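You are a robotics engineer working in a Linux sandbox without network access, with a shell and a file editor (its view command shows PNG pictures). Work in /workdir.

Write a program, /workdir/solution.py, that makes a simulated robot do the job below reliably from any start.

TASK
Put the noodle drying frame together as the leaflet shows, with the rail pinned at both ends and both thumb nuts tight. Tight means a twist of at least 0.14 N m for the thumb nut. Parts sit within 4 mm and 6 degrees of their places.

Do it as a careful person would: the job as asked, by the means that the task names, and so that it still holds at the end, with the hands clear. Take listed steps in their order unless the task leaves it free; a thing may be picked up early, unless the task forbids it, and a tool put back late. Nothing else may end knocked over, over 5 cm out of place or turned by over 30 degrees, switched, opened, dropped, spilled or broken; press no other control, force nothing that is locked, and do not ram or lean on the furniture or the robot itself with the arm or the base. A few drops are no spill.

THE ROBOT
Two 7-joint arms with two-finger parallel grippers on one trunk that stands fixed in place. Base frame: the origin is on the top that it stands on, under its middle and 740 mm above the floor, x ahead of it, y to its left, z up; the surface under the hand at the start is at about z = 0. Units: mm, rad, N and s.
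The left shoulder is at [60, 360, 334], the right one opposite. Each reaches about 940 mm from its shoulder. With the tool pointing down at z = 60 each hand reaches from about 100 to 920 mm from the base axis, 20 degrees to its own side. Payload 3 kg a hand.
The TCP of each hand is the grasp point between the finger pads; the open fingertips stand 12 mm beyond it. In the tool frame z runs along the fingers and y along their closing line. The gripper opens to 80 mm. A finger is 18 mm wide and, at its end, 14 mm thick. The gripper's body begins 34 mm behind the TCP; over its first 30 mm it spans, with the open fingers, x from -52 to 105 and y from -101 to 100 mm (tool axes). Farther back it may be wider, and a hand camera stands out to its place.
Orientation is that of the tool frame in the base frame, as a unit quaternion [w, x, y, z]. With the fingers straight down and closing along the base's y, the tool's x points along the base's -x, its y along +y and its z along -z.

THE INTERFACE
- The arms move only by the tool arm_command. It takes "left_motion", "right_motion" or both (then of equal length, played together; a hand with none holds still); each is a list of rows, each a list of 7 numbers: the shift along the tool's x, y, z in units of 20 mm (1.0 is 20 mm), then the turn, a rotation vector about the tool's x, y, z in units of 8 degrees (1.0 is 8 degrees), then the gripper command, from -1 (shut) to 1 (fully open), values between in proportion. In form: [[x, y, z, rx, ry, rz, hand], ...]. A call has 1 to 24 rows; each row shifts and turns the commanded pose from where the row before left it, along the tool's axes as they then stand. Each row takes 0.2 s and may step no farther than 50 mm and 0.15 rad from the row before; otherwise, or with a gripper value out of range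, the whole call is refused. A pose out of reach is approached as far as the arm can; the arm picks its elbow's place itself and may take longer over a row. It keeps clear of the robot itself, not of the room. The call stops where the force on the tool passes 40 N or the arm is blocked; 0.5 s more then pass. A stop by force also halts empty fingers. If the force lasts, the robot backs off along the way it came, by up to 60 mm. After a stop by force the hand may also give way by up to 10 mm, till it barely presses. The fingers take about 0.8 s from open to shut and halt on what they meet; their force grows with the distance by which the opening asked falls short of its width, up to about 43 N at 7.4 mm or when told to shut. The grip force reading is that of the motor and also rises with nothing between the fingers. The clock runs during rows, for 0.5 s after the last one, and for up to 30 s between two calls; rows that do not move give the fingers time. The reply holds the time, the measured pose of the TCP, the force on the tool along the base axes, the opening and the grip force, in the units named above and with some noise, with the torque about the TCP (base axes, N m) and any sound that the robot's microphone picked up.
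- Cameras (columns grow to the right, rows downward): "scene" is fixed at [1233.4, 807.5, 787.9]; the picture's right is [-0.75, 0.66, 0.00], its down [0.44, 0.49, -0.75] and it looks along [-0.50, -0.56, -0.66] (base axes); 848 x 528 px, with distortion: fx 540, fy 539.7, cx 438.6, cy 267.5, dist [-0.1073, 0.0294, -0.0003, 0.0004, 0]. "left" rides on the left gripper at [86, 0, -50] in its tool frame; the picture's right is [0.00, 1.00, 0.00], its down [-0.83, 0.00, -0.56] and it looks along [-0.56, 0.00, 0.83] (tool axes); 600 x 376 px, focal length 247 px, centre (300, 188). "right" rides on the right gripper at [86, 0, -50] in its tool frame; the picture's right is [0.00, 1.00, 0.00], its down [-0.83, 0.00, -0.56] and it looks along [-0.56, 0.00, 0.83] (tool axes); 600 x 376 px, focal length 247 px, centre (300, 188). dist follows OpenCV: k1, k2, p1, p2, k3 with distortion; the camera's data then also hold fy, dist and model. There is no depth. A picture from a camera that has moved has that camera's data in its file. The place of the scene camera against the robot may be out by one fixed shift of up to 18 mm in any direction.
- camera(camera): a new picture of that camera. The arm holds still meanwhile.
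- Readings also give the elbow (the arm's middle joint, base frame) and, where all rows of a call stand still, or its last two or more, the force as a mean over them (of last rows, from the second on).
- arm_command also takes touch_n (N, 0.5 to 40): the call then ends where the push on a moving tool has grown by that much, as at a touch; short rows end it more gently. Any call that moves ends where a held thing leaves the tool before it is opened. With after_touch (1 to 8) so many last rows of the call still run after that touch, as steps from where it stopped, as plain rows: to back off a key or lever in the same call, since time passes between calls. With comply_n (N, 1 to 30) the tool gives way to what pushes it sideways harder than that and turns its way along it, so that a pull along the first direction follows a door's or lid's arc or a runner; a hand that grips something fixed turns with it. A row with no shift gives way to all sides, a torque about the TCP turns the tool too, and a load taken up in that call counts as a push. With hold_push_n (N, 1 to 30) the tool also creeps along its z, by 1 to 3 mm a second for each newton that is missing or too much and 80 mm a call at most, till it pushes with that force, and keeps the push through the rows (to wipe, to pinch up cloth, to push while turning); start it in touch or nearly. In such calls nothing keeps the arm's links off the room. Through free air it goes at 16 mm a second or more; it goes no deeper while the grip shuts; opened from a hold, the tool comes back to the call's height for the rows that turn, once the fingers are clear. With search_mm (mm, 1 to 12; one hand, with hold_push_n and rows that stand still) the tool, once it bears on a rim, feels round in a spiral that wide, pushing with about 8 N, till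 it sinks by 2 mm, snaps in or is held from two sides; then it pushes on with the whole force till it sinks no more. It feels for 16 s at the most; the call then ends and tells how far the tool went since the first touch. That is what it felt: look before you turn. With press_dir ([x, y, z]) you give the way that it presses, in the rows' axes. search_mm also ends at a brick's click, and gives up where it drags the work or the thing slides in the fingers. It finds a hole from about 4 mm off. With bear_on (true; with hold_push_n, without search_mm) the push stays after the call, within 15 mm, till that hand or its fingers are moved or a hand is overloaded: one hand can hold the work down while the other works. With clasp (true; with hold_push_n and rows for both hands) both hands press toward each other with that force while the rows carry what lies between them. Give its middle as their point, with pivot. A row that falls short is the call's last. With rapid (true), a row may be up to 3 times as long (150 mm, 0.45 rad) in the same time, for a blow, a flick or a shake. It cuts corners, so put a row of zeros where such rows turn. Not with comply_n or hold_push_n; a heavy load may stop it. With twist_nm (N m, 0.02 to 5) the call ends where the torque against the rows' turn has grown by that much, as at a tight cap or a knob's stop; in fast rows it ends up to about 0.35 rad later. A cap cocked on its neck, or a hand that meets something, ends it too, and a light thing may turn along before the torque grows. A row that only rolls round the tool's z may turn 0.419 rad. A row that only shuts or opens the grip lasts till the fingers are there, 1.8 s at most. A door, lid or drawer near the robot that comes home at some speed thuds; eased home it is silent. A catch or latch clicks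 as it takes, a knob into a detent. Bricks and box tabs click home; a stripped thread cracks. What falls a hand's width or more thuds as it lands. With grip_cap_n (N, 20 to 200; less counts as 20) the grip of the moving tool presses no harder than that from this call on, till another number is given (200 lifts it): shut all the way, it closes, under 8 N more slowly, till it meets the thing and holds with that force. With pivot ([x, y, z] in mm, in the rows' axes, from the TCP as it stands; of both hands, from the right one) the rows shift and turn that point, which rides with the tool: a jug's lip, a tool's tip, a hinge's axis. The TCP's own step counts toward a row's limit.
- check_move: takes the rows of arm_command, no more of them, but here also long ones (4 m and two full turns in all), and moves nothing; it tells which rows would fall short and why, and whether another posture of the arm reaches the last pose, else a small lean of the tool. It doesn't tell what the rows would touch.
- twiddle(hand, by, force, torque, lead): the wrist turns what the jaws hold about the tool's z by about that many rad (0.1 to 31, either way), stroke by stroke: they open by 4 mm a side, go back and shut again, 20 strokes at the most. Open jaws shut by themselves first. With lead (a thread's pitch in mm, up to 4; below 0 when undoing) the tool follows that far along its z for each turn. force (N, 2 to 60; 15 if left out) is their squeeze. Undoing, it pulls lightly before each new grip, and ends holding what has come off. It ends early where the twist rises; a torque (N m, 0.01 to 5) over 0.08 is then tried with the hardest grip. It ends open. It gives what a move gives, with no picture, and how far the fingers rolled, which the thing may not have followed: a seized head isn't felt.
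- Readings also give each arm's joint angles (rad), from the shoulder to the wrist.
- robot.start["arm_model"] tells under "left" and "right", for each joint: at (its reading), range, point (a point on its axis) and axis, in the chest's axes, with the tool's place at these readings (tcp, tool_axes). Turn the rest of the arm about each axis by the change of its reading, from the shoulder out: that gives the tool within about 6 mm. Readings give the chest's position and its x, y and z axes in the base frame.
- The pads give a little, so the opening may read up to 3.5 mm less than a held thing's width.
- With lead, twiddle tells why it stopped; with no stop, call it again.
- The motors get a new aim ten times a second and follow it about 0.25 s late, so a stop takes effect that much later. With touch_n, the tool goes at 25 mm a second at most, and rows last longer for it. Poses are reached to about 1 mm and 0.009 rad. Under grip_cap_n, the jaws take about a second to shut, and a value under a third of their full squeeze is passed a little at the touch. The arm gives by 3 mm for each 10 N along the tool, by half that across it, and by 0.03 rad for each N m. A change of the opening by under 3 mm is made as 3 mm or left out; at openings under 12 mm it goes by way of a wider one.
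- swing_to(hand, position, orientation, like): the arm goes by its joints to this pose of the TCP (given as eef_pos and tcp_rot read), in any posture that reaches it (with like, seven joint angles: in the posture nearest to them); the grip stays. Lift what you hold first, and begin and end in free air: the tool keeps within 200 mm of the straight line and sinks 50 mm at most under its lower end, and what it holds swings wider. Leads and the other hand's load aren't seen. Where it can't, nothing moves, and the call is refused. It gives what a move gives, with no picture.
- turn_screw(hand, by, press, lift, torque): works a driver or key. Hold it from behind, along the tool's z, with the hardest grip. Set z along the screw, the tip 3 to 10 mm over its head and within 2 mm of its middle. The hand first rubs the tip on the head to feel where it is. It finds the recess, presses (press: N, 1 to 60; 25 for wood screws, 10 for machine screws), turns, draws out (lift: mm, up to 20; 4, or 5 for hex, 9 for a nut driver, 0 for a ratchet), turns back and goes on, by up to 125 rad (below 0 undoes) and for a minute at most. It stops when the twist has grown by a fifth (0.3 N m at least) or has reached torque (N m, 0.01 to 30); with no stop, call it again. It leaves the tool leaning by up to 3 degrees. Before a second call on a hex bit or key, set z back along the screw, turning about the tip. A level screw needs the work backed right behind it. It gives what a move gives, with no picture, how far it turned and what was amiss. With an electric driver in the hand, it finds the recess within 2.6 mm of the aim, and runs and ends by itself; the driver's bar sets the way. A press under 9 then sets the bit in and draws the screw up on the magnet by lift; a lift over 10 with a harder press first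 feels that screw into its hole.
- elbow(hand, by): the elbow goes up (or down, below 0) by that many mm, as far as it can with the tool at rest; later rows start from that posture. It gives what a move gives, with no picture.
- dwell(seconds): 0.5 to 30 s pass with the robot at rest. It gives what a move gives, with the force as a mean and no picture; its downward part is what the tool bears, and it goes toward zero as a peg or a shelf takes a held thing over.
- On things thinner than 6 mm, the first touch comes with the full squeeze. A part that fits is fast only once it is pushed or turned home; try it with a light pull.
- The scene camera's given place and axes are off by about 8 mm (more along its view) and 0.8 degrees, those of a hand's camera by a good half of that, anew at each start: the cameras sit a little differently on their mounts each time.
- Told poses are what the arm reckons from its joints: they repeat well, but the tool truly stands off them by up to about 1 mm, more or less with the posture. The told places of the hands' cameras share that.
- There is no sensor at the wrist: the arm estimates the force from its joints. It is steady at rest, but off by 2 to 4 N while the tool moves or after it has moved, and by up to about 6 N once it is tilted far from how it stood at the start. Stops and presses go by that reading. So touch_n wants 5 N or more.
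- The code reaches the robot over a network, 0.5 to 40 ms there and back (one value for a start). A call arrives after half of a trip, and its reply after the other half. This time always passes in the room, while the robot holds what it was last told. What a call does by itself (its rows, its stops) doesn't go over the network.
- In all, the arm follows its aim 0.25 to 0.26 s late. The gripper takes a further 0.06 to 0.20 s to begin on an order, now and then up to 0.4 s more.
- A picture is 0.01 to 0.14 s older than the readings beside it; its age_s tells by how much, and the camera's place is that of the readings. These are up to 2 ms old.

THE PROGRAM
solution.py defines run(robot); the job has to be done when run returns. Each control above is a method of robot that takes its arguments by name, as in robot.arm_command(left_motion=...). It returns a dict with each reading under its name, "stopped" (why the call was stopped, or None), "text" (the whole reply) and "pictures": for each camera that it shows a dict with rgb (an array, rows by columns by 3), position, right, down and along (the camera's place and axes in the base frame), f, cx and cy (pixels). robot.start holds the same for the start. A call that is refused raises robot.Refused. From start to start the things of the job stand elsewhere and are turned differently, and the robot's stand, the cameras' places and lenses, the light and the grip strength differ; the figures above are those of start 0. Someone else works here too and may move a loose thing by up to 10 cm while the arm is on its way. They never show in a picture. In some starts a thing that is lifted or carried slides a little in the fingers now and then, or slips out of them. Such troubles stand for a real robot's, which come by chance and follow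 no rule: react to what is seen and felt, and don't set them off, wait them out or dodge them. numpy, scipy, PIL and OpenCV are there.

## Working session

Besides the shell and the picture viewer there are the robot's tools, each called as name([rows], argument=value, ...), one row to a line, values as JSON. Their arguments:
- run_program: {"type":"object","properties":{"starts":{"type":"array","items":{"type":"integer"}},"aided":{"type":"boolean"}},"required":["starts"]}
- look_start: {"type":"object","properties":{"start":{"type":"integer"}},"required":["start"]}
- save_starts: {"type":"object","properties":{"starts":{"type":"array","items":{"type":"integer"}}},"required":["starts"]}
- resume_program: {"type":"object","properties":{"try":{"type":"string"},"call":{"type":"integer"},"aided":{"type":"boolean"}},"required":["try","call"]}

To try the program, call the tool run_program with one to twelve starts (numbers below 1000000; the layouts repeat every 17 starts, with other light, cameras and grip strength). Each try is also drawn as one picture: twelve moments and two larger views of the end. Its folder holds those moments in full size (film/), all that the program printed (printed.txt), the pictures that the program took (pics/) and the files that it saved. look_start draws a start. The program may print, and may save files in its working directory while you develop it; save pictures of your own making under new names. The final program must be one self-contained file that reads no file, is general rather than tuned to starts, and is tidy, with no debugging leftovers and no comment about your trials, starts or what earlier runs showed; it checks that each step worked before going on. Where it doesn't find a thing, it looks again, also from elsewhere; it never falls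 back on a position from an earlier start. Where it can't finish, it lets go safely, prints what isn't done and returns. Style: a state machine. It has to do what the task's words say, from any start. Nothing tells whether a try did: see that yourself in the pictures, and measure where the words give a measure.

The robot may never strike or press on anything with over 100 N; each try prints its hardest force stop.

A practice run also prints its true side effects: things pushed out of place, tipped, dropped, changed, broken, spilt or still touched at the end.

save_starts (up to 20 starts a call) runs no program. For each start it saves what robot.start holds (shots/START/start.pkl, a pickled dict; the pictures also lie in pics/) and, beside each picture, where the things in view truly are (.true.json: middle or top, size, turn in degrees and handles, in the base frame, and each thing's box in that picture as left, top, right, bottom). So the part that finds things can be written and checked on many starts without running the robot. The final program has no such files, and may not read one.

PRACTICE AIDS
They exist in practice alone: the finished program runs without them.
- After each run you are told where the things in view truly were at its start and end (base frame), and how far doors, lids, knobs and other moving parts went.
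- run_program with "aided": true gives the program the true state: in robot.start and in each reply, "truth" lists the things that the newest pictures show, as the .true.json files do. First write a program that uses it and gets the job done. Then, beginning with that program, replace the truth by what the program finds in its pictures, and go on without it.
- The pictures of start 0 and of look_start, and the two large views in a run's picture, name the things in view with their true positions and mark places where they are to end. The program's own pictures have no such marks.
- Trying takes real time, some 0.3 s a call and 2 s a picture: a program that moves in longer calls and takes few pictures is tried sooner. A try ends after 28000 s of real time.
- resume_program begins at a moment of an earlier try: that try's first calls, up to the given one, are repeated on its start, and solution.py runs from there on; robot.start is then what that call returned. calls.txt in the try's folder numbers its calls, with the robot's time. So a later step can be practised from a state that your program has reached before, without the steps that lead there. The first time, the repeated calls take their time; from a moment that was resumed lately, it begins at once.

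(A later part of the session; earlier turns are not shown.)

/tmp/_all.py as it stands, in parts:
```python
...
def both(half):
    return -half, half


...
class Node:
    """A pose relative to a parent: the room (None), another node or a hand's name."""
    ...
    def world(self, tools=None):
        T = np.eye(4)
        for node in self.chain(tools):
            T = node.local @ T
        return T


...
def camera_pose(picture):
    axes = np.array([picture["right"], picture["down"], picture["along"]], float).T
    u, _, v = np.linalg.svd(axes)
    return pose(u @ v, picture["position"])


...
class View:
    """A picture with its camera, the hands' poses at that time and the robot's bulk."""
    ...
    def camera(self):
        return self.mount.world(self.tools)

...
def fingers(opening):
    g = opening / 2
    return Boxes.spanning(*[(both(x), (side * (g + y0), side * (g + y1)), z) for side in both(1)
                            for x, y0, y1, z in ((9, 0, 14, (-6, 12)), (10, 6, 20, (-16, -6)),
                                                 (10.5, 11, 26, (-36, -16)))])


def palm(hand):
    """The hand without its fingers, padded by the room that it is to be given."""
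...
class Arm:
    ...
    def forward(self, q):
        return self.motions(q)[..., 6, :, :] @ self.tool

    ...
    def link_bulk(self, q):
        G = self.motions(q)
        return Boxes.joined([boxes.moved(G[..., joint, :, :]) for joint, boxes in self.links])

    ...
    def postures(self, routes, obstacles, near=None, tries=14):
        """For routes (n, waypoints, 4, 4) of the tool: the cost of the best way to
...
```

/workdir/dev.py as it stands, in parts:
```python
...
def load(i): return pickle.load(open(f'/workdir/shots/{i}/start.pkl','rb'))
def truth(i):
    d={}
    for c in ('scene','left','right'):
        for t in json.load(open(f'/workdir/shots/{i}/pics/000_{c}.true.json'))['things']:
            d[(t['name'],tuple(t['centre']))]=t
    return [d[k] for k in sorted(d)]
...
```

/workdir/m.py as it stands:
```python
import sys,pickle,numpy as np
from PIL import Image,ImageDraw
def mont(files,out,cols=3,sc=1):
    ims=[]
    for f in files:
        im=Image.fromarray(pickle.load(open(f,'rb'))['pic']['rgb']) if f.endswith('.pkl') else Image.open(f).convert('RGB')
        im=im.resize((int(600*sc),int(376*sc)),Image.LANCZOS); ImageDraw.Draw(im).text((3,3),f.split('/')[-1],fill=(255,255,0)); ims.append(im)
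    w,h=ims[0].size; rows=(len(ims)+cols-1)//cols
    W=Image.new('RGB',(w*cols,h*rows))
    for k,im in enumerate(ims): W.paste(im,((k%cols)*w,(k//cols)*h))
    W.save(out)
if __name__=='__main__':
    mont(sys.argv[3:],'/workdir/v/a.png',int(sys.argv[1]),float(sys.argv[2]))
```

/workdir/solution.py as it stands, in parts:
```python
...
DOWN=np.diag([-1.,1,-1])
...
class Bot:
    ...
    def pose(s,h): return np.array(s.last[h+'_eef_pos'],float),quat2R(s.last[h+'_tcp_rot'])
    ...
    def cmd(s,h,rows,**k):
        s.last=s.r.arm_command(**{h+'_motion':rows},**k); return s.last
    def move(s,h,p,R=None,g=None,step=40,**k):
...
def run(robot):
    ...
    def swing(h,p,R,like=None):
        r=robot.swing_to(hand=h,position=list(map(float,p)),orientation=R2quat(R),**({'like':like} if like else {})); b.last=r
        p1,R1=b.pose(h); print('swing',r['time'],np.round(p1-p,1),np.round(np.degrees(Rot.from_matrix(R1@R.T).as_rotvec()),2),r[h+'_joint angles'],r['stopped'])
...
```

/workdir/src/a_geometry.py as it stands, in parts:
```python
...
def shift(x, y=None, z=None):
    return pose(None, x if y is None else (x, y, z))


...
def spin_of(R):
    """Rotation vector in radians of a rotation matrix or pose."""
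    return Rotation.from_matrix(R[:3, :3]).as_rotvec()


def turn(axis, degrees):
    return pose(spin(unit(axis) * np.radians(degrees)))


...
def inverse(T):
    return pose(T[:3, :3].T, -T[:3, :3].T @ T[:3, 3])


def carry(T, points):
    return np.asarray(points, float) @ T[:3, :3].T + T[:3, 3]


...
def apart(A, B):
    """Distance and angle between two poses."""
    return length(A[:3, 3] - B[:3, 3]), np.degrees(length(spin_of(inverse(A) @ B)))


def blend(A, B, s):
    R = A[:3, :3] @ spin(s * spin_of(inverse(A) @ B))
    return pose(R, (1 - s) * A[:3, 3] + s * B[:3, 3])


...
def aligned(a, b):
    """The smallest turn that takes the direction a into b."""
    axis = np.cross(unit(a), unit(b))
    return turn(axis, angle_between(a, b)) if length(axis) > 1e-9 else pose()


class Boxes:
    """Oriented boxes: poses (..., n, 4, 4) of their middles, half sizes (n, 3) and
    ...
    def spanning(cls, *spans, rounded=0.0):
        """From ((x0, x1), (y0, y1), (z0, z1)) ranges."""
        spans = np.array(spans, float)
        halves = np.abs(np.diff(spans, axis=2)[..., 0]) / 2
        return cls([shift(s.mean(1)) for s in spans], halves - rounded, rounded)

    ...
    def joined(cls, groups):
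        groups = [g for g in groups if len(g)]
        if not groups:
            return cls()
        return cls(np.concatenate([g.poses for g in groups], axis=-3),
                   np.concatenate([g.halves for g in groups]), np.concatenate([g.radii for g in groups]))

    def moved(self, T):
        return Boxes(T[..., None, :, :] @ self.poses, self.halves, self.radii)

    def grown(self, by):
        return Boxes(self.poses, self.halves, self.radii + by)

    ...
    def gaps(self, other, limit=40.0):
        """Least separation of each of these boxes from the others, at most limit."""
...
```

View /workdir/v/a.png

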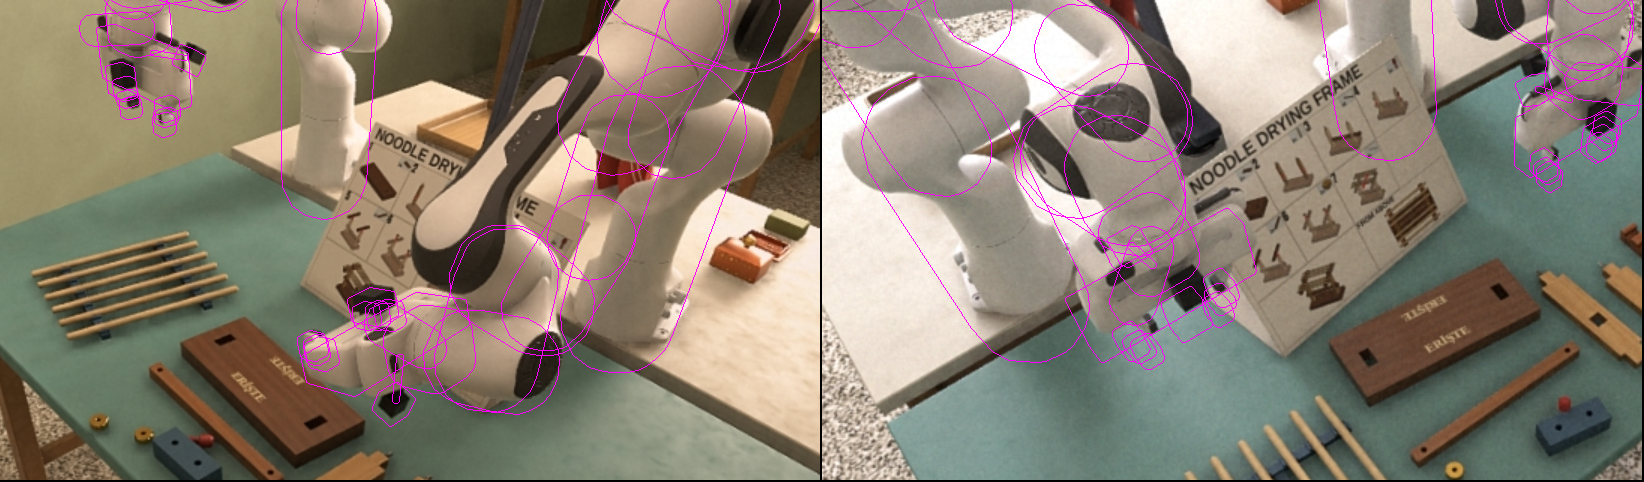

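View /workdir/start0/pics/000_scene.png

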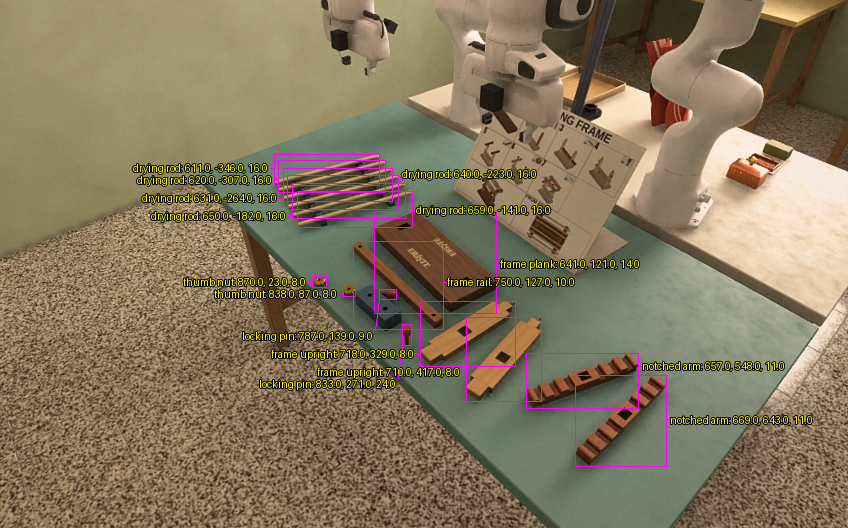

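```bash
cd /workdir && cat > t6.py <<'E'
from dev import *
for i in range(17):
    s=load(i); T=truth(i); d={}
    for t in T: d.setdefault(t['name'].split()[-1],[]).append(t)
    out=f"{i}: "
    for k in ('plank','rail','upright','arm','pin','nut','rod'):
        L=d.get(k,[])
        if k=='rod' and L: L=sorted(L,key=lambda t:t['centre'][1]); L=[L[0],L[-1]]
        out+=k[:3]+' '+' '.join(f"({t['centre'][0]:.0f},{t['centre'][1]:.0f}"+(f",z{t['centre'][2]:.0f}" if k=='pin' else '')+(f"|{t.get('yaw_deg',t.get('turn',t.get('yaw',0))):.0f}" if k in('plank','rail','arm','rod') else '')+")" for t in L)+'; '
    print(out); print('    L',s['left_eef_pos'],'R',s['right_eef_pos'],'cam',np.round(s['pictures']['scene']['position']), [k for k in d if k not in ('plank','rail','upright','arm','pin','nut','rod')])
print(T[0]); print(s.keys())
E
python3 t6.py; python3 m.py 3 0.9 shots/{1,2,3,4,5,6,7,8,9}/pics/000_scene.png
```

```text
0: pla (641,121|84); rai (750,127|87); upr (710,417) (718,329); arm (657,548|70) (669,643|90); pin (787,139,z9) (833,271,z24); nut (838,87) (870,23); rod (611,-346|167) (659,-141|167); 
    L [575.5, 239.7, 353.6] R [583.4, -199.4, 340.7] cam [1233.  808.  788.] []
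1: pla (630,128|84); rai (751,101|87); upr (630,364) (736,450); arm (683,531|98) (718,643|-103); pin (831,294,z24) (844,123,z24); nut (801,71) (836,-82); rod (587,-319|179) (592,-109|179); 
    L [504.3, 262.9, 316.8] R [493.3, -179.5, 298.5] cam [1055. -594.  819.] []
2: pla (645,156|82); rai (762,149|87); upr (690,448) (691,377); arm (617,631|87) (739,521|-87); pin (817,202,z26) (850,311,z24); nut (747,-43) (833,67); rod (691,-308|175) (711,-99|175); 
    L [627.4, 285.7, 319.9] R [580.1, -227.5, 273.1] cam [1290.  568.  860.] []
3: pla (563,115|-94); rai (729,111|-94); upr (705,407) (735,324); arm (648,491|81) (736,644|-25); pin (807,256,z24) (811,72,z24); nut (814,-42) (830,15); rod (635,-354|167) (681,-149|167); 
    L [480.9, 234.8, 319.3] R [500.2, -164.3, 290.3] cam [1019. -608.  858.] []
4: pla (385,-127|-84); rai (502,-160|90); upr (439,116) (447,207); arm (288,415|105) (420,272|90); pin (519,45,z24) (598,114,z24); nut (583,-216) (584,-148); rod (425,-568|-179) (420,-359|-179); 
    L [632.1, 6.2, 281.1] R [394.7, -347.3, 319.1] cam [1097.  558.  664.] []
5: pla (591,135|104); rai (726,143|87); upr (660,474) (687,360); arm (631,707|-165) (843,459|-176); pin (777,270,z24) (879,316,z24); nut (778,138) (803,59); rod (646,-307|169) (687,-101|169); 
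    L [597.9, 298.0, 326.3] R [637.5, -259.4, 347.5] cam [1217.  770.  949.] []
6: pla (643,164|97); rai (755,142|89); upr (672,366) (703,453); arm (523,675|-136) (682,545|95); pin (813,303,z24) (860,127,z24); nut (806,98) (822,-23); rod (657,-324|178) (666,-114|178); 
    L [506.1, 246.2, 290.9] R [559.0, -136.2, 294.3] cam [1277. -398.  864.] []
7: pla (642,236|95); rai (743,231|89); upr (663,536) (706,456); arm (563,627|-87) (743,758|-51); pin (834,284,z26) (850,431,z24); nut (790,115) (833,179); rod (660,-216|164) (720,-15|164); 
    L [523.1, 319.0, 307.3] R [558.0, -48.5, 290.8] cam [1039. -549.  742.] []
8: pla (623,222|98); rai (745,251|92); upr (690,470) (711,539); arm (619,743|-86) (649,626|88); pin (832,237,z24) (858,438,z24); nut (820,77) (860,169); rod (714,-210|-167) (668,-5|-167); 
    L [302.9, 702.3, 284.1] R [656.7, -199.4, 290.7] cam [1056. -316.  949.] []
9: pla (660,153|-88); rai (750,150|90); upr (722,441) (730,363); arm (638,688|-97) (722,567|-82); pin (793,221,z24) (829,216,z26); nut (791,160) (838,78); rod (711,-301|-172) (680,-93|-172); 
    L [337.6, 675.0, 249.6] R [547.9, -114.2, 287.8] cam [1188.  686.  954.] []
10: pla (640,273|93); rai (741,250|87); upr (658,476) (698,556); arm (680,787|-85) (725,629|98); pin (834,208,z24) (871,313,z24); nut (808,156) (834,107); rod (668,-209|-163) (606,-9|-163); 
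    L [572.7, 350.5, 264.8] R [537.7, -156.0, 316.8] cam [1054. -492.  800.] []
11: pla (647,83|-86); rai (750,100|90); upr (642,308) (757,394); arm (669,616|43) (753,458|-89); pin (787,290,z24) (849,233,z26); nut (792,96) (840,-12); rod (718,-365|-168) (673,-160|-168); 
    L [533.3, 285.9, 280.0] R [652.2, -210.2, 310.6] cam [1338. -391.  841.] []
12: pla (573,166|-102); rai (712,152|98); upr (690,448) (693,375); arm (701,713|139) (702,519|88); pin (777,228,z24) (856,272,z26); nut (778,141) (825,0); rod (711,-284|-161) (643,-86|-161); 
    L [558.6, 260.5, 253.8] R [532.1, -203.0, 276.2] cam [1516. 1133.  908.] []
13: pla (636,103|81); rai (800,100|90); upr (716,415) (772,321); arm (612,532|-92) (735,643|-64); pin (752,237,z24) (757,119,z24); nut (854,-29) (893,72); rod (681,-325|172) (711,-118|172); 
    L [499.3, 235.7, 261.0] R [589.3, -197.2, 291.7] cam [1226.  894. 1231.] []
14: pla (582,142|92); rai (687,142|90); upr (658,458) (734,365); arm (568,539|92) (617,662|99); pin (751,210,z24) (885,132,z24); nut (776,14) (849,68); rod (706,-294|-175) (686,-85|-175); 
    L [575.4, 347.0, 256.1] R [627.1, -254.0, 311.5] cam [1325.  836.  683.] []
15: pla (567,77|83); rai (724,66|90); upr (690,277) (742,365); arm (714,439|88) (754,504|99); pin (801,123,z26) (832,279,z24); nut (773,-54) (827,-57); rod (694,-350|177) (706,-140|177); 
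    L [587.4, 315.0, 271.5] R [542.8, -260.0, 327.0] cam [1288. -445. 1211.] []
16: pla (597,170|77); rai (750,150|90); upr (675,454) (739,376); arm (730,539|92) (742,645|120); pin (787,90,z24) (803,301,z24); nut (723,-43) (836,60); rod (649,-326|178) (656,-116|178); 
    L [516.0, 216.7, 333.5] R [576.8, -156.0, 342.4] cam [1479.  925. 1070.] []
{'name': 'drying rod', 'centre': [649.0, -326.0, 16.0], 'size': [300.0, 12.0, 12.0], 'yaw': 178.0, 'tilt': 11, 'foot_top_z': [9.0, 23.0], 'box': [163, 19, 213, 209]}
dict_keys(['stopped', 'text', 'time', 'left_eef_pos', 'left_tcp_rot', 'left_ft_force', 'left_moment', 'left_finger_gap', 'left_finger_force', 'left_joint angles', 'left_elbow', 'right_eef_pos', 'right_tcp_rot', 'right_ft_force', 'right_moment', 'right_finger_gap', 'right_finger_force', 'right_joint angles', 'right_elbow', 'chest position', 'chest axes', 'pictures', 'arm_model'])
```

View /workdir/v/a.png

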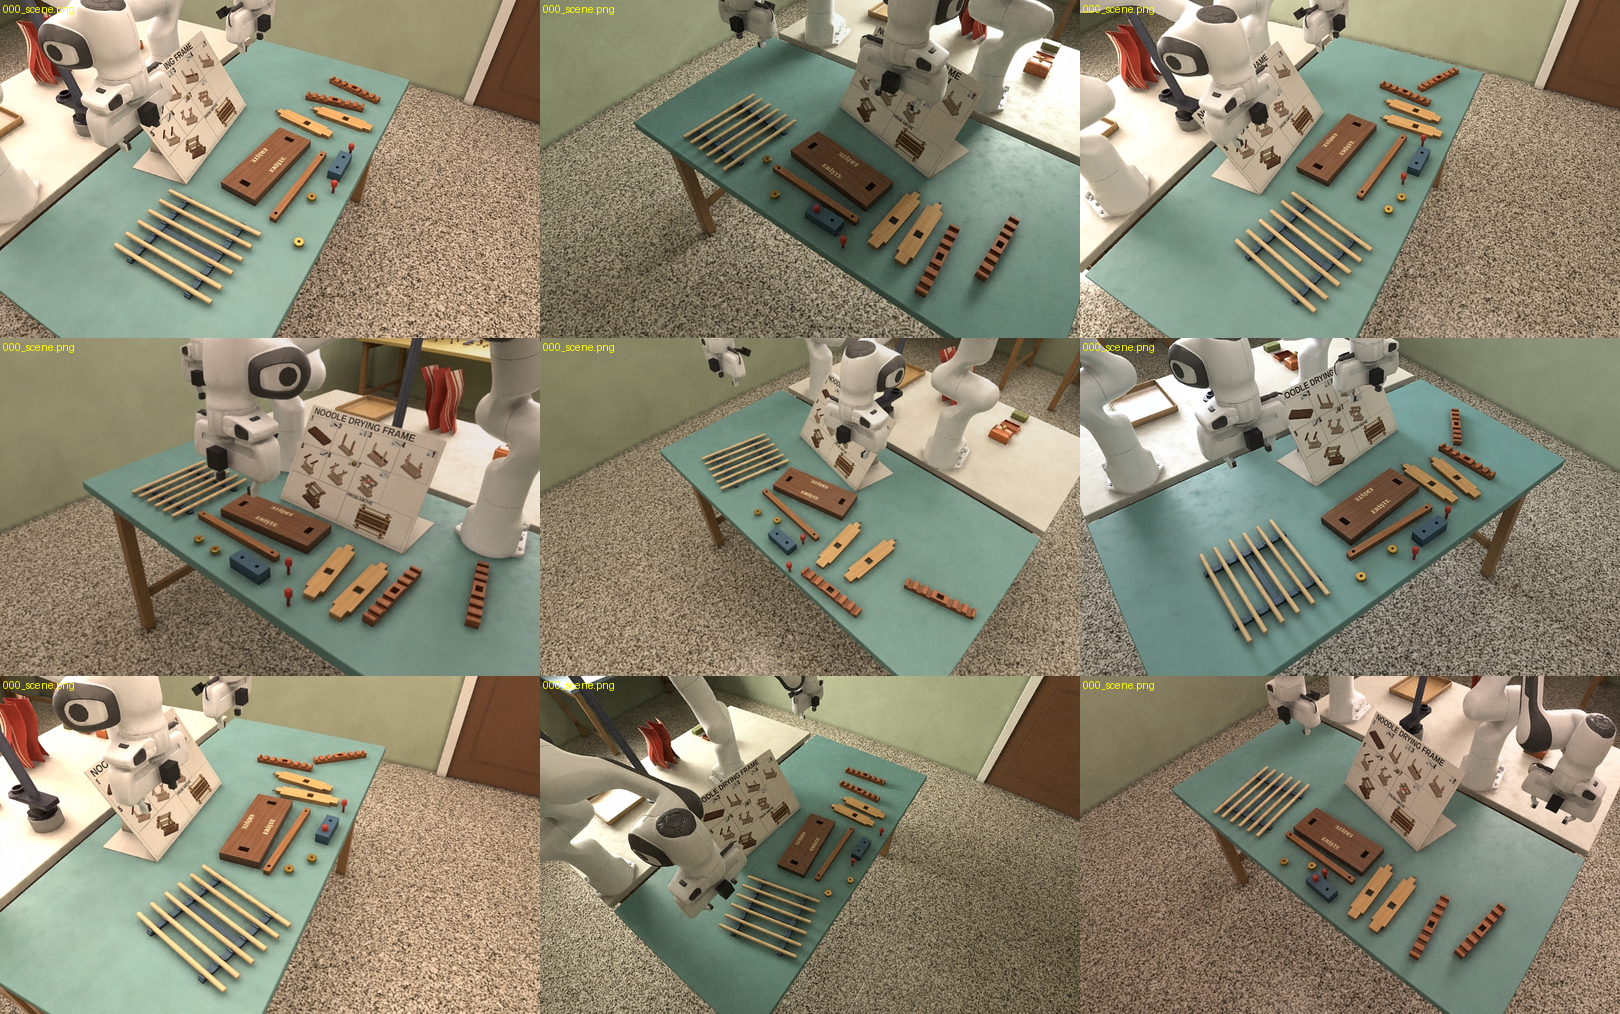

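```bash
cd /workdir
cat > src/f_hands.py <<'E'
# ----------------------------------------------------------------------------
# The hands: readings and moves
# ----------------------------------------------------------------------------

class Trouble(Exception):
    """A step did not work out."""


def tool_turn(yaw, tilt):
    """The tool pointing down, tilted about its closing line and turned about the
    vertical. With a tilt above 0 the camera swings down and looks flatter."""
    return turn(Z, yaw) @ turn(Y, -tilt) @ DOWN


def between(waypoints, step, degrees):
    """Poses that lead through the waypoints by steps no larger than these."""
    poses = [waypoints[0]]
    for a, b in zip(waypoints, waypoints[1:]):
        distance, angle = apart(a, b)
        count = max(1, int(np.ceil(max(distance / step, angle / degrees))))
        poses += [blend(a, b, (k + 1) / count) for k in range(count)]
    return poses


class Hand:
    def __init__(self, robot, name, report):
        self.robot, self.name, self.report = robot, name, report
        self.arm = Arm(robot.start, name)
        self.read(robot.start)
        self.aim = self.pose                # the commanded pose
        self.opening = self.gap             # the commanded opening
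        self.told_mount = inverse(self.pose) @ camera_pose(robot.start["pictures"][name])
        self.mount = Node(self.told_mount, name)
        self.load = None

    def read(self, reply):
        def reading(key):
            return np.array(reply[f"{self.name}_{key}"], float)

        self.pose = pose(Rotation.from_quat(np.roll(reading("tcp_rot"), -1)).as_matrix(), reading("eef_pos"))
        self.joints, self.force, self.moment = reading("joint angles"), reading("ft_force"), reading("moment")
        self.gap = float(reading("finger_gap"))

    def call(self, control, **arguments):
        reply = getattr(self.robot, control)(**arguments)
        self.report(reply)
        distance, angle = apart(self.aim, self.pose)
        if reply["stopped"] or distance > 6 or angle > 3:
            self.aim = self.pose
        return reply

    def load_bulk(self):
        return self.load.shape.hull.moved(self.load.local) if self.load else Boxes()

    def hand_bulk(self):
        return self.arm.hand_bulk(self.gap, self.load_bulk())

    def bulk(self):
        return self.arm.bulk(self.joints, self.hand_bulk())

    def glide(self, *targets, step=30.0, rest=0, **options):
        """Straight moves of the tool through the targets; tells why they stopped, if they did."""
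        poses = between([self.aim, *targets], step, min(step / 5 + 1, 7.5))
        poses += poses[-1:] * rest
        for first in range(0, len(poses) - 1, 24):
            chunk = poses[first:first + 25]
            moves = [inverse(a) @ b for a, b in zip(chunk, chunk[1:])]
            rows = [np.r_[m[:3, 3] / 20, np.degrees(spin_of(m)) / 8, self.opening / 40 - 1].tolist() for m in moves]
            self.aim = chunk[-1]
            stopped = self.call("arm_command", **{f"{self.name}_motion": rows}, **options)["stopped"]
            if stopped:
                return stopped
        return None

    def set_fingers(self, opening):
        self.opening = float(np.clip(opening, 0, OPEN))
        self.glide(self.aim, rest=1)

    def swing(self, joints, target=None):
        """One move by the joints, cut into legs where the tool would stray or sink."""
        track = self.arm.forward(np.linspace(self.joints, joints, 17))[:, :3, 3]
        stray = np.linalg.norm(track - np.linspace(track[0], track[-1], 17), axis=1).max()
        if stray > 150 or track[:, 2].min() < track[[0, -1], 2].min() - 35:
            self.swing((self.joints + joints) / 2)
            return self.swing(joints, target)
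        self.aim = self.arm.forward(joints) if target is None else target
        orientation = np.roll(Rotation.from_matrix(self.aim[:3, :3]).as_quat(), 1)
        try:
            reply = self.call("swing_to", hand=self.name, position=self.aim[:3, 3].tolist(),
                              orientation=orientation.tolist(), like=np.asarray(joints).tolist())
        except self.robot.Refused as refusal:
            self.aim = self.pose
            raise Trouble(f"the {self.name} arm would not swing: {refusal}") from None
        if reply["stopped"]:
            raise Trouble(f"the {self.name} arm was stopped: {reply['stopped']}")
E
cat > src/g_cell.py <<'E'
# ----------------------------------------------------------------------------
# The workplace: what stands where, looking at it and moving among it
# ----------------------------------------------------------------------------

TABLE = Boxes.spanning(((-900, 1600), (-1600, 1600), (-200, 0)))
BEHIND = Boxes.spanning(((-900, 120), both(190), (0, 1100)), ((-900, -60), both(1600), (0, 220)))
UNSEEN = Boxes.spanning(((170, 1600), both(1600), (0, 230)))   # stands for the things till they are found


class Workplace:
    def __init__(self, robot):
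        self.robot = robot
        self.hands = {name: Hand(robot, name, self.read) for name in HANDS}
        self.scene_mount = Node(camera_pose(robot.start["pictures"]["scene"]))
        self.parts = []
        self.unseen = UNSEEN

    def read(self, reply):
        for hand in self.hands.values():
            hand.read(reply)

    def other(self, hand):
        return next(h for h in self.hands.values() if h is not hand)

    def tools(self):
        return {name: Node(hand.pose) for name, hand in self.hands.items()}

    def place_of(self, node):
        return node.world(self.tools())

    def picture(self, camera):
        picture = self.robot.camera(camera=camera)["pictures"][camera]
        mount, bulk = self.scene_mount, []
        for name, hand in self.hands.items():
            if name == camera:
                hand.pose, mount = camera_pose(picture) @ inverse(hand.told_mount), hand.mount
            else:
                bulk += [hand.arm.link_bulk(hand.joints).grown(-6), hand.arm.palm.moved(hand.pose), hand.arm.base]
            bulk.append(fingers(hand.gap).grown(1.5).moved(hand.pose))
        return View(picture, mount, self.tools(), Boxes.joined(bulk))

    def obstacles(self, ignoring=()):
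        """Everything that stands still: the table, the back of the robot and what is not held."""
        standing = [p for p in self.parts if p not in ignoring and not isinstance(p.parent, str)]
        return Boxes.joined([TABLE, BEHIND, self.unseen] + [p.shape.hull.moved(p.world()) for p in standing])

    def arm_obstacle(self, hand):
        return Boxes.joined([hand.bulk().grown(8), hand.arm.base])

    def travel(self, hand, joints, target=None):
        """Takes an arm through free air to a posture."""
        other = self.other(hand)
        for _ in range(4):
            obstacles = Boxes.joined([self.obstacles(), self.arm_obstacle(other)])
            path = hand.arm.path(hand.joints, joints, hand.hand_bulk(), obstacles)
            if path is None:
                break
            for waypoint in path[1:-1]:
                hand.swing(waypoint)
                if np.abs(hand.joints - waypoint).max() > 0.08:
                    break
            else:
                return hand.swing(joints, target)
        raise Trouble(f"no clear way for the {hand.name} arm")

    def go_to_best(self, hand, targets, costs, margin):
        """Takes the tool to the cheapest of the poses that it can hold with this much room."""
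        targets, costs = np.array(targets), np.array(costs, float)
        obstacles = Boxes.joined([self.obstacles(), self.arm_obstacle(self.other(hand))])
        room = hand.hand_bulk().moved(targets).gaps(obstacles, margin + 15).min(1)
        costs = np.where(room >= margin, costs + (margin + 15 - room) / 30, np.inf)
        order = [k for k in np.argsort(costs) if np.isfinite(costs[k])]
        for first in range(0, len(order), 48):
            batch = order[first:first + 48]
            strain, joints = hand.arm.postures(targets[batch, None], obstacles, hand.joints, 8)
            best = np.argmin(strain + costs[batch])
            if np.isfinite(strain[best]):
                self.travel(hand, joints[best, 0], targets[batch[best]])
                return batch[best]
        raise Trouble(f"no room for the {hand.name} hand")

    def park(self, hand):
        side = np.sign(hand.arm.points[0, 1])
        targets = [shift(330, side * 720, 380) @ tool_turn(yaw, 0) for yaw in range(0, 360, 45)]
        self.go_to_best(hand, targets, np.zeros(len(targets)), 20)

    def viewing_poses(self, hand, point, direction, distance, rolls=range(0, 360, 30)):
        """Tool poses whose camera sees the point along the direction."""
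        sight = shift(point) @ aligned(-Z, direction)
        return [sight @ turn(Z, roll) @ DOWN @ shift(0, 0, -distance) @ inverse(hand.mount.local) for roll in rolls]
E
cat > build.py <<'E'
"""build.py            -> final solution.py
   build.py exp.py ... -> solution.py = sources + dev harness + experiment files"""
import glob,sys
src='\n\n'.join(open(f).read().rstrip('\n')+'\n' for f in sorted(glob.glob('/workdir/src/*.py')))
if len(sys.argv)>1:
    src+='\n\n'+open('/workdir/harness.py').read()+''.join('\n\n'+open(f).read() for f in sys.argv[1:])
compile(src,'solution.py','exec')
open('/workdir/solution.py','w').write(src); print(len(src.splitlines()),'lines')
E
cat > harness.py <<'E'
import pickle,time as _time
np.set_printoptions(precision=2,suppress=True,linewidth=200)
LOG=open('log.txt','w',buffering=1)
def log(*a): print(*a,file=LOG)
class Spy:
    def __init__(s,robot): s._r=robot; s.start=robot.start; s.Refused=robot.Refused; s.n=0; s.truth={}; s.time=0; s.last=robot.start; s.note(robot.start)
    def note(s,r):
        if r.get('truth'): s.lasttruth=r['truth']
    def __getattr__(s,k):
        f=getattr(s._r,k)
        def g(**a):
            try: r=f(**a)
            except s.Refused as e:
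                log('REFUSED',k,e); raise
            s.n+=1; s.note(r)
            if k=='camera':
                log(f'#{s.n} camera',a['camera']); s.pic=r['pictures'][a['camera']]
            else:
                s.last=r
                h=a.get('hand') or ('left' if 'left_motion' in a else 'right')
                ex={x:(np.round(y,2).tolist() if isinstance(y,(list,float)) else y) for x,y in a.items() if x not in('hand','position','orientation','like','left_motion','right_motion')}
                if k=='arm_command': ex['rows']=len(a[h+'_motion'])
                if k=='swing_to': ex['dq']=round(float(np.abs(np.array(a['like'])-r[h+'_joint angles']).max()),3)
                log(f"#{s.n} t={r['time']:.1f} {k[:5]} {h[0]} {r[h+'_eef_pos']} F{r[h+'_ft_force']} gap {r[h+'_finger_gap']}",ex,r['stopped'] or '')
                extra=[l for l in r['text'].split('\n') if l and not l.startswith(('left_','right_','time','chest','truth'))]
                if extra: log('    ',' | '.join(extra)[:400])
            return r
        return g
def keep(view,name,**more):
    d=dict(rgb=view.rgb,focal=view.focal,centre=view.centre,dist=view.distortion,mount=view.mount.local,owner=view.mount.parent,tools={k:n.local for k,n in view.tools.items()},bulk=(view.bulk.poses,view.bulk.halves,view.bulk.radii),**more)
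    pickle.dump(d,open(name+'.pkl','wb'))
E
cat > x1.py <<'E'
def run(robot):
    robot=Spy(robot); w=Workplace(robot); L,R=w.hands['left'],w.hands['right']
    things={}
    def note():
        for t in robot.lasttruth:
            things[(t['name'],tuple(t['centre']))]=t
    note()
    for h in (L,R): h.glide(shift(0,0,400-h.pose[2,3])@h.pose,step=45)
    w.park(R); k=0
    pl=next(t for t in things.values() if 'plank' in t['name']); P=np.array(pl['centre'])
    for h,s in ((L,1),(R,-1)):
        for y in (170,520) if s>0 else (520,170):
            t0=_time.process_time()
            T=w.viewing_poses(h,(620,s*y,0),-Z,430,(0,180))
            w.go_to_best(h,T,[0,0],20); log('cpu',_time.process_time()-t0,h.joints)
            keep(w.picture(h.name),f's{k}'); k+=1; note()
        if s>0: keep(w.picture('scene'),'scene'); note()
    w.unseen=Boxes.spanning(((170,1600),both(1600),(0,50)),((0,P[0]-200),(P[1]-330,P[1]+330),(0,265)))
    k=0
    for h in (R,L):
        for az,rolls in ((0,(0,30,-30)),(90,(90,60,120)),(200,(180,150,210)),(-90,(270,240,300))):
            d=carry(turn(Z,az)@turn(Y,-25),-Z)
            T=w.viewing_poses(h,P,d,260,rolls)
            try: w.go_to_best(h,T,[0,.2,.2],20)
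            except Trouble as e: log(e); continue
            log(h.joints); keep(w.picture(h.name),f'c{k}'); k+=1; note()
        w.park(h)
    keep(w.picture('scene'),'scene2'); note()
    pickle.dump(list(things.values()),open('truth.pkl','wb'))
    print('done',robot.n,robot.last['time'])
E
python3 build.py x1.py
```

```text
1059 lines
```

run_program(starts=[0], aided=true)

```text
start 0: the program crashed; ended at 25 s after 16 calls; force stops 0; side effects: none; picture: runs/006_start0/film.png
truly, at the start (base frame, mm): frame plank middle [641.0, 121.0, 14.0], turned 84.0 degrees; frame upright middle [718.0, 329.0, 8.0], turned 1.0 degrees; notched arm middle [669.0, 643.0, 11.0], turned 90.0 degrees; locking pin middle [787.0, 139.0, 9.0], turned -140.0 degrees; frame upright middle [710.0, 417.0, 8.0], turned 14.0 degrees; notched arm middle [657.0, 548.0, 11.0], turned 70.0 degrees; locking pin middle [833.0, 271.0, 24.0], turned -141.0 degrees; frame rail middle [750.0, 127.0, 10.0], turned 87.0 degrees; drying rod middle [611.0, -346.0, 16.0], turned 167.0 degrees; drying rod middle [620.0, -307.0, 16.0], turned 167.0 degrees; drying rod middle [631.0, -264.0, 16.0], turned 167.0 degrees; drying rod middle [640.0, -223.0, 16.0], turned 167.0 degrees; drying rod middle [650.0, -182.0, 16.0], turned 167.0 degrees; drying rod middle [659.0, -141.0, 16.0], turned 167.0 degrees; thumb nut middle [870.0, 23.0, 8.0], turned 16.0 degrees; thumb nut middle [838.0, 87.0, 8.0], turned 0.0 degrees
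truly, at the end (base frame, mm): frame plank middle [641.0, 121.0, 14.0], turned 84.0 degrees; frame upright middle [718.0, 329.0, 8.0], turned 1.0 degrees; notched arm middle [669.0, 643.0, 11.0], turned 90.0 degrees; locking pin middle [787.0, 139.0, 9.0], turned -140.0 degrees; frame upright middle [710.0, 417.0, 8.0], turned 14.0 degrees; notched arm middle [657.0, 548.0, 11.0], turned 70.0 degrees; locking pin middle [833.0, 271.0, 24.0], turned -141.0 degrees; frame rail middle [750.0, 127.0, 10.0], turned 87.0 degrees; drying rod middle [611.0, -346.0, 16.0], turned 167.0 degrees; drying rod middle [620.0, -307.0, 16.0], turned 167.0 degrees; drying rod middle [631.0, -264.0, 16.0], turned 167.0 degrees; drying rod middle [640.0, -223.0, 16.0], turned 167.0 degrees; drying rod middle [650.0, -182.0, 16.0], turned 167.0 degrees; drying rod middle [659.0, -141.0, 16.0], turned 167.0 degrees; thumb nut middle [870.0, 23.0, 8.0], turned 16.0 degrees; thumb nut middle [838.0, 87.0, 8.0], turned 0.0 degrees
Traceback (most recent call last):
  File "solution.py", line 1056, in run
    w.park(h)
    ~~~~~~^^^
  File "solution.py", line 989, in park
    self.go_to_best(hand, targets, np.zeros(len(targets)), 20)
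    ~~~~~~~~~~~~~~~^^^^^^^^^^^^^^^^^^^^^^^^^^^^^^^^^^^^^^^^^^^
  File "solution.py", line 984, in go_to_best
    raise Trouble(f"no room for the {hand.name} hand")
<run_path>.Trouble: no room for the left hand
```

```bash
cd /workdir; ls runs/006_start0; cut -c1-260 runs/006_start0/log.txt | head -70
```

```text
c0.pkl
calls.txt
film
film.png
log.txt
pics
printed.txt
s0.pkl
s1.pkl
s2.pkl
s3.pkl
scene.pkl
solution.py
#1 t=0.9 arm_c l [575.0, 239.9, 399.8] F[0.7, -1.0, -1.5] gap 79.9 {'rows': 2} 
     left joints allow a turn about the tool's z of: [3.84, -1.745]
#2 t=1.9 arm_c r [582.8, -199.6, 400.2] F[4.5, 1.8, -1.6] gap 79.9 {'rows': 2} 
     right joints allow a turn about the tool's z of: [1.745, -3.84]
#3 t=4.6 swing r [330.0, -719.9, 380.6] F[2.6, 1.4, -0.5] gap 79.9 {'dq': 0.004} 
#4 t=6.8 swing l [619.5, 212.4, 339.8] F[0.4, -0.1, 0.7] gap 79.9 {'dq': 0.006} 
cpu 0.016253699999999982 [0.08 0.07 0.03 2.03 0.68 1.09 1.34]
#5 camera left
#6 t=9.2 swing l [620.7, 561.8, 340.4] F[-0.5, -1.4, -0.8] gap 79.9 {'dq': 0.024} 
cpu 0.015526340000000027 [-0.42  0.31 -0.11  1.65  0.54  1.52  0.92]
#7 camera left
#8 camera scene
#9 t=11.6 swing r [620.2, -563.4, 339.6] F[1.8, -1.7, 0.0] gap 79.9 {'dq': 0.02} 
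cpu 0.01450636999999999 [-0.64  0.31  0.15  1.65  0.47  1.5   0.96]
#10 camera right
#11 t=13.7 swing r [619.8, -213.7, 340.1] F[0.9, 0.2, 1.2] gap 79.9 {'dq': 0.052} 
cpu 0.016931699999999994 [0.07 0.07 0.03 2.03 0.68 1.09 1.34]
#12 camera right
no room for the right hand
no room for the right hand
#13 t=20.6 swing r [689.7, 108.5, 181.8] F[1.5, 1.0, 1.4] gap 79.9 {'dq': 0.03} 
[-0.04  1.21  1.1   1.17 -0.72  1.09 -3.25]
#14 camera right
no room for the right hand
#15 t=23.3 swing r [699.1, -382.1, 251.6] F[1.2, 0.9, -0.4] gap 79.9 {'dq': 0.003} 
#16 t=25.4 swing r [330.1, -719.5, 379.1] F[1.3, 0.8, -1.2] gap 79.9 {'dq': 0.052} 
no room for the left hand
no room for the left hand
no room for the left hand
no room for the left hand
```

```bash
cd /workdir && sed -i 's/((0,P\[0\]-200),(P\[1\]-330,P\[1\]+330),(0,265))/((170,P[0]-200),(P[1]-260,P[1]+260),(0,262))/; s/(0,(0,30,-30)),(90,(90,60,120)),(200,(180,150,210)),(-90,(270,240,300))/(0,(0,30,-30)),(70,(90,60,120)),(0,(180,150,210)),(-70,(270,240,300))/' x1.py && python3 build.py x1.py
```

```text
1059 lines
```

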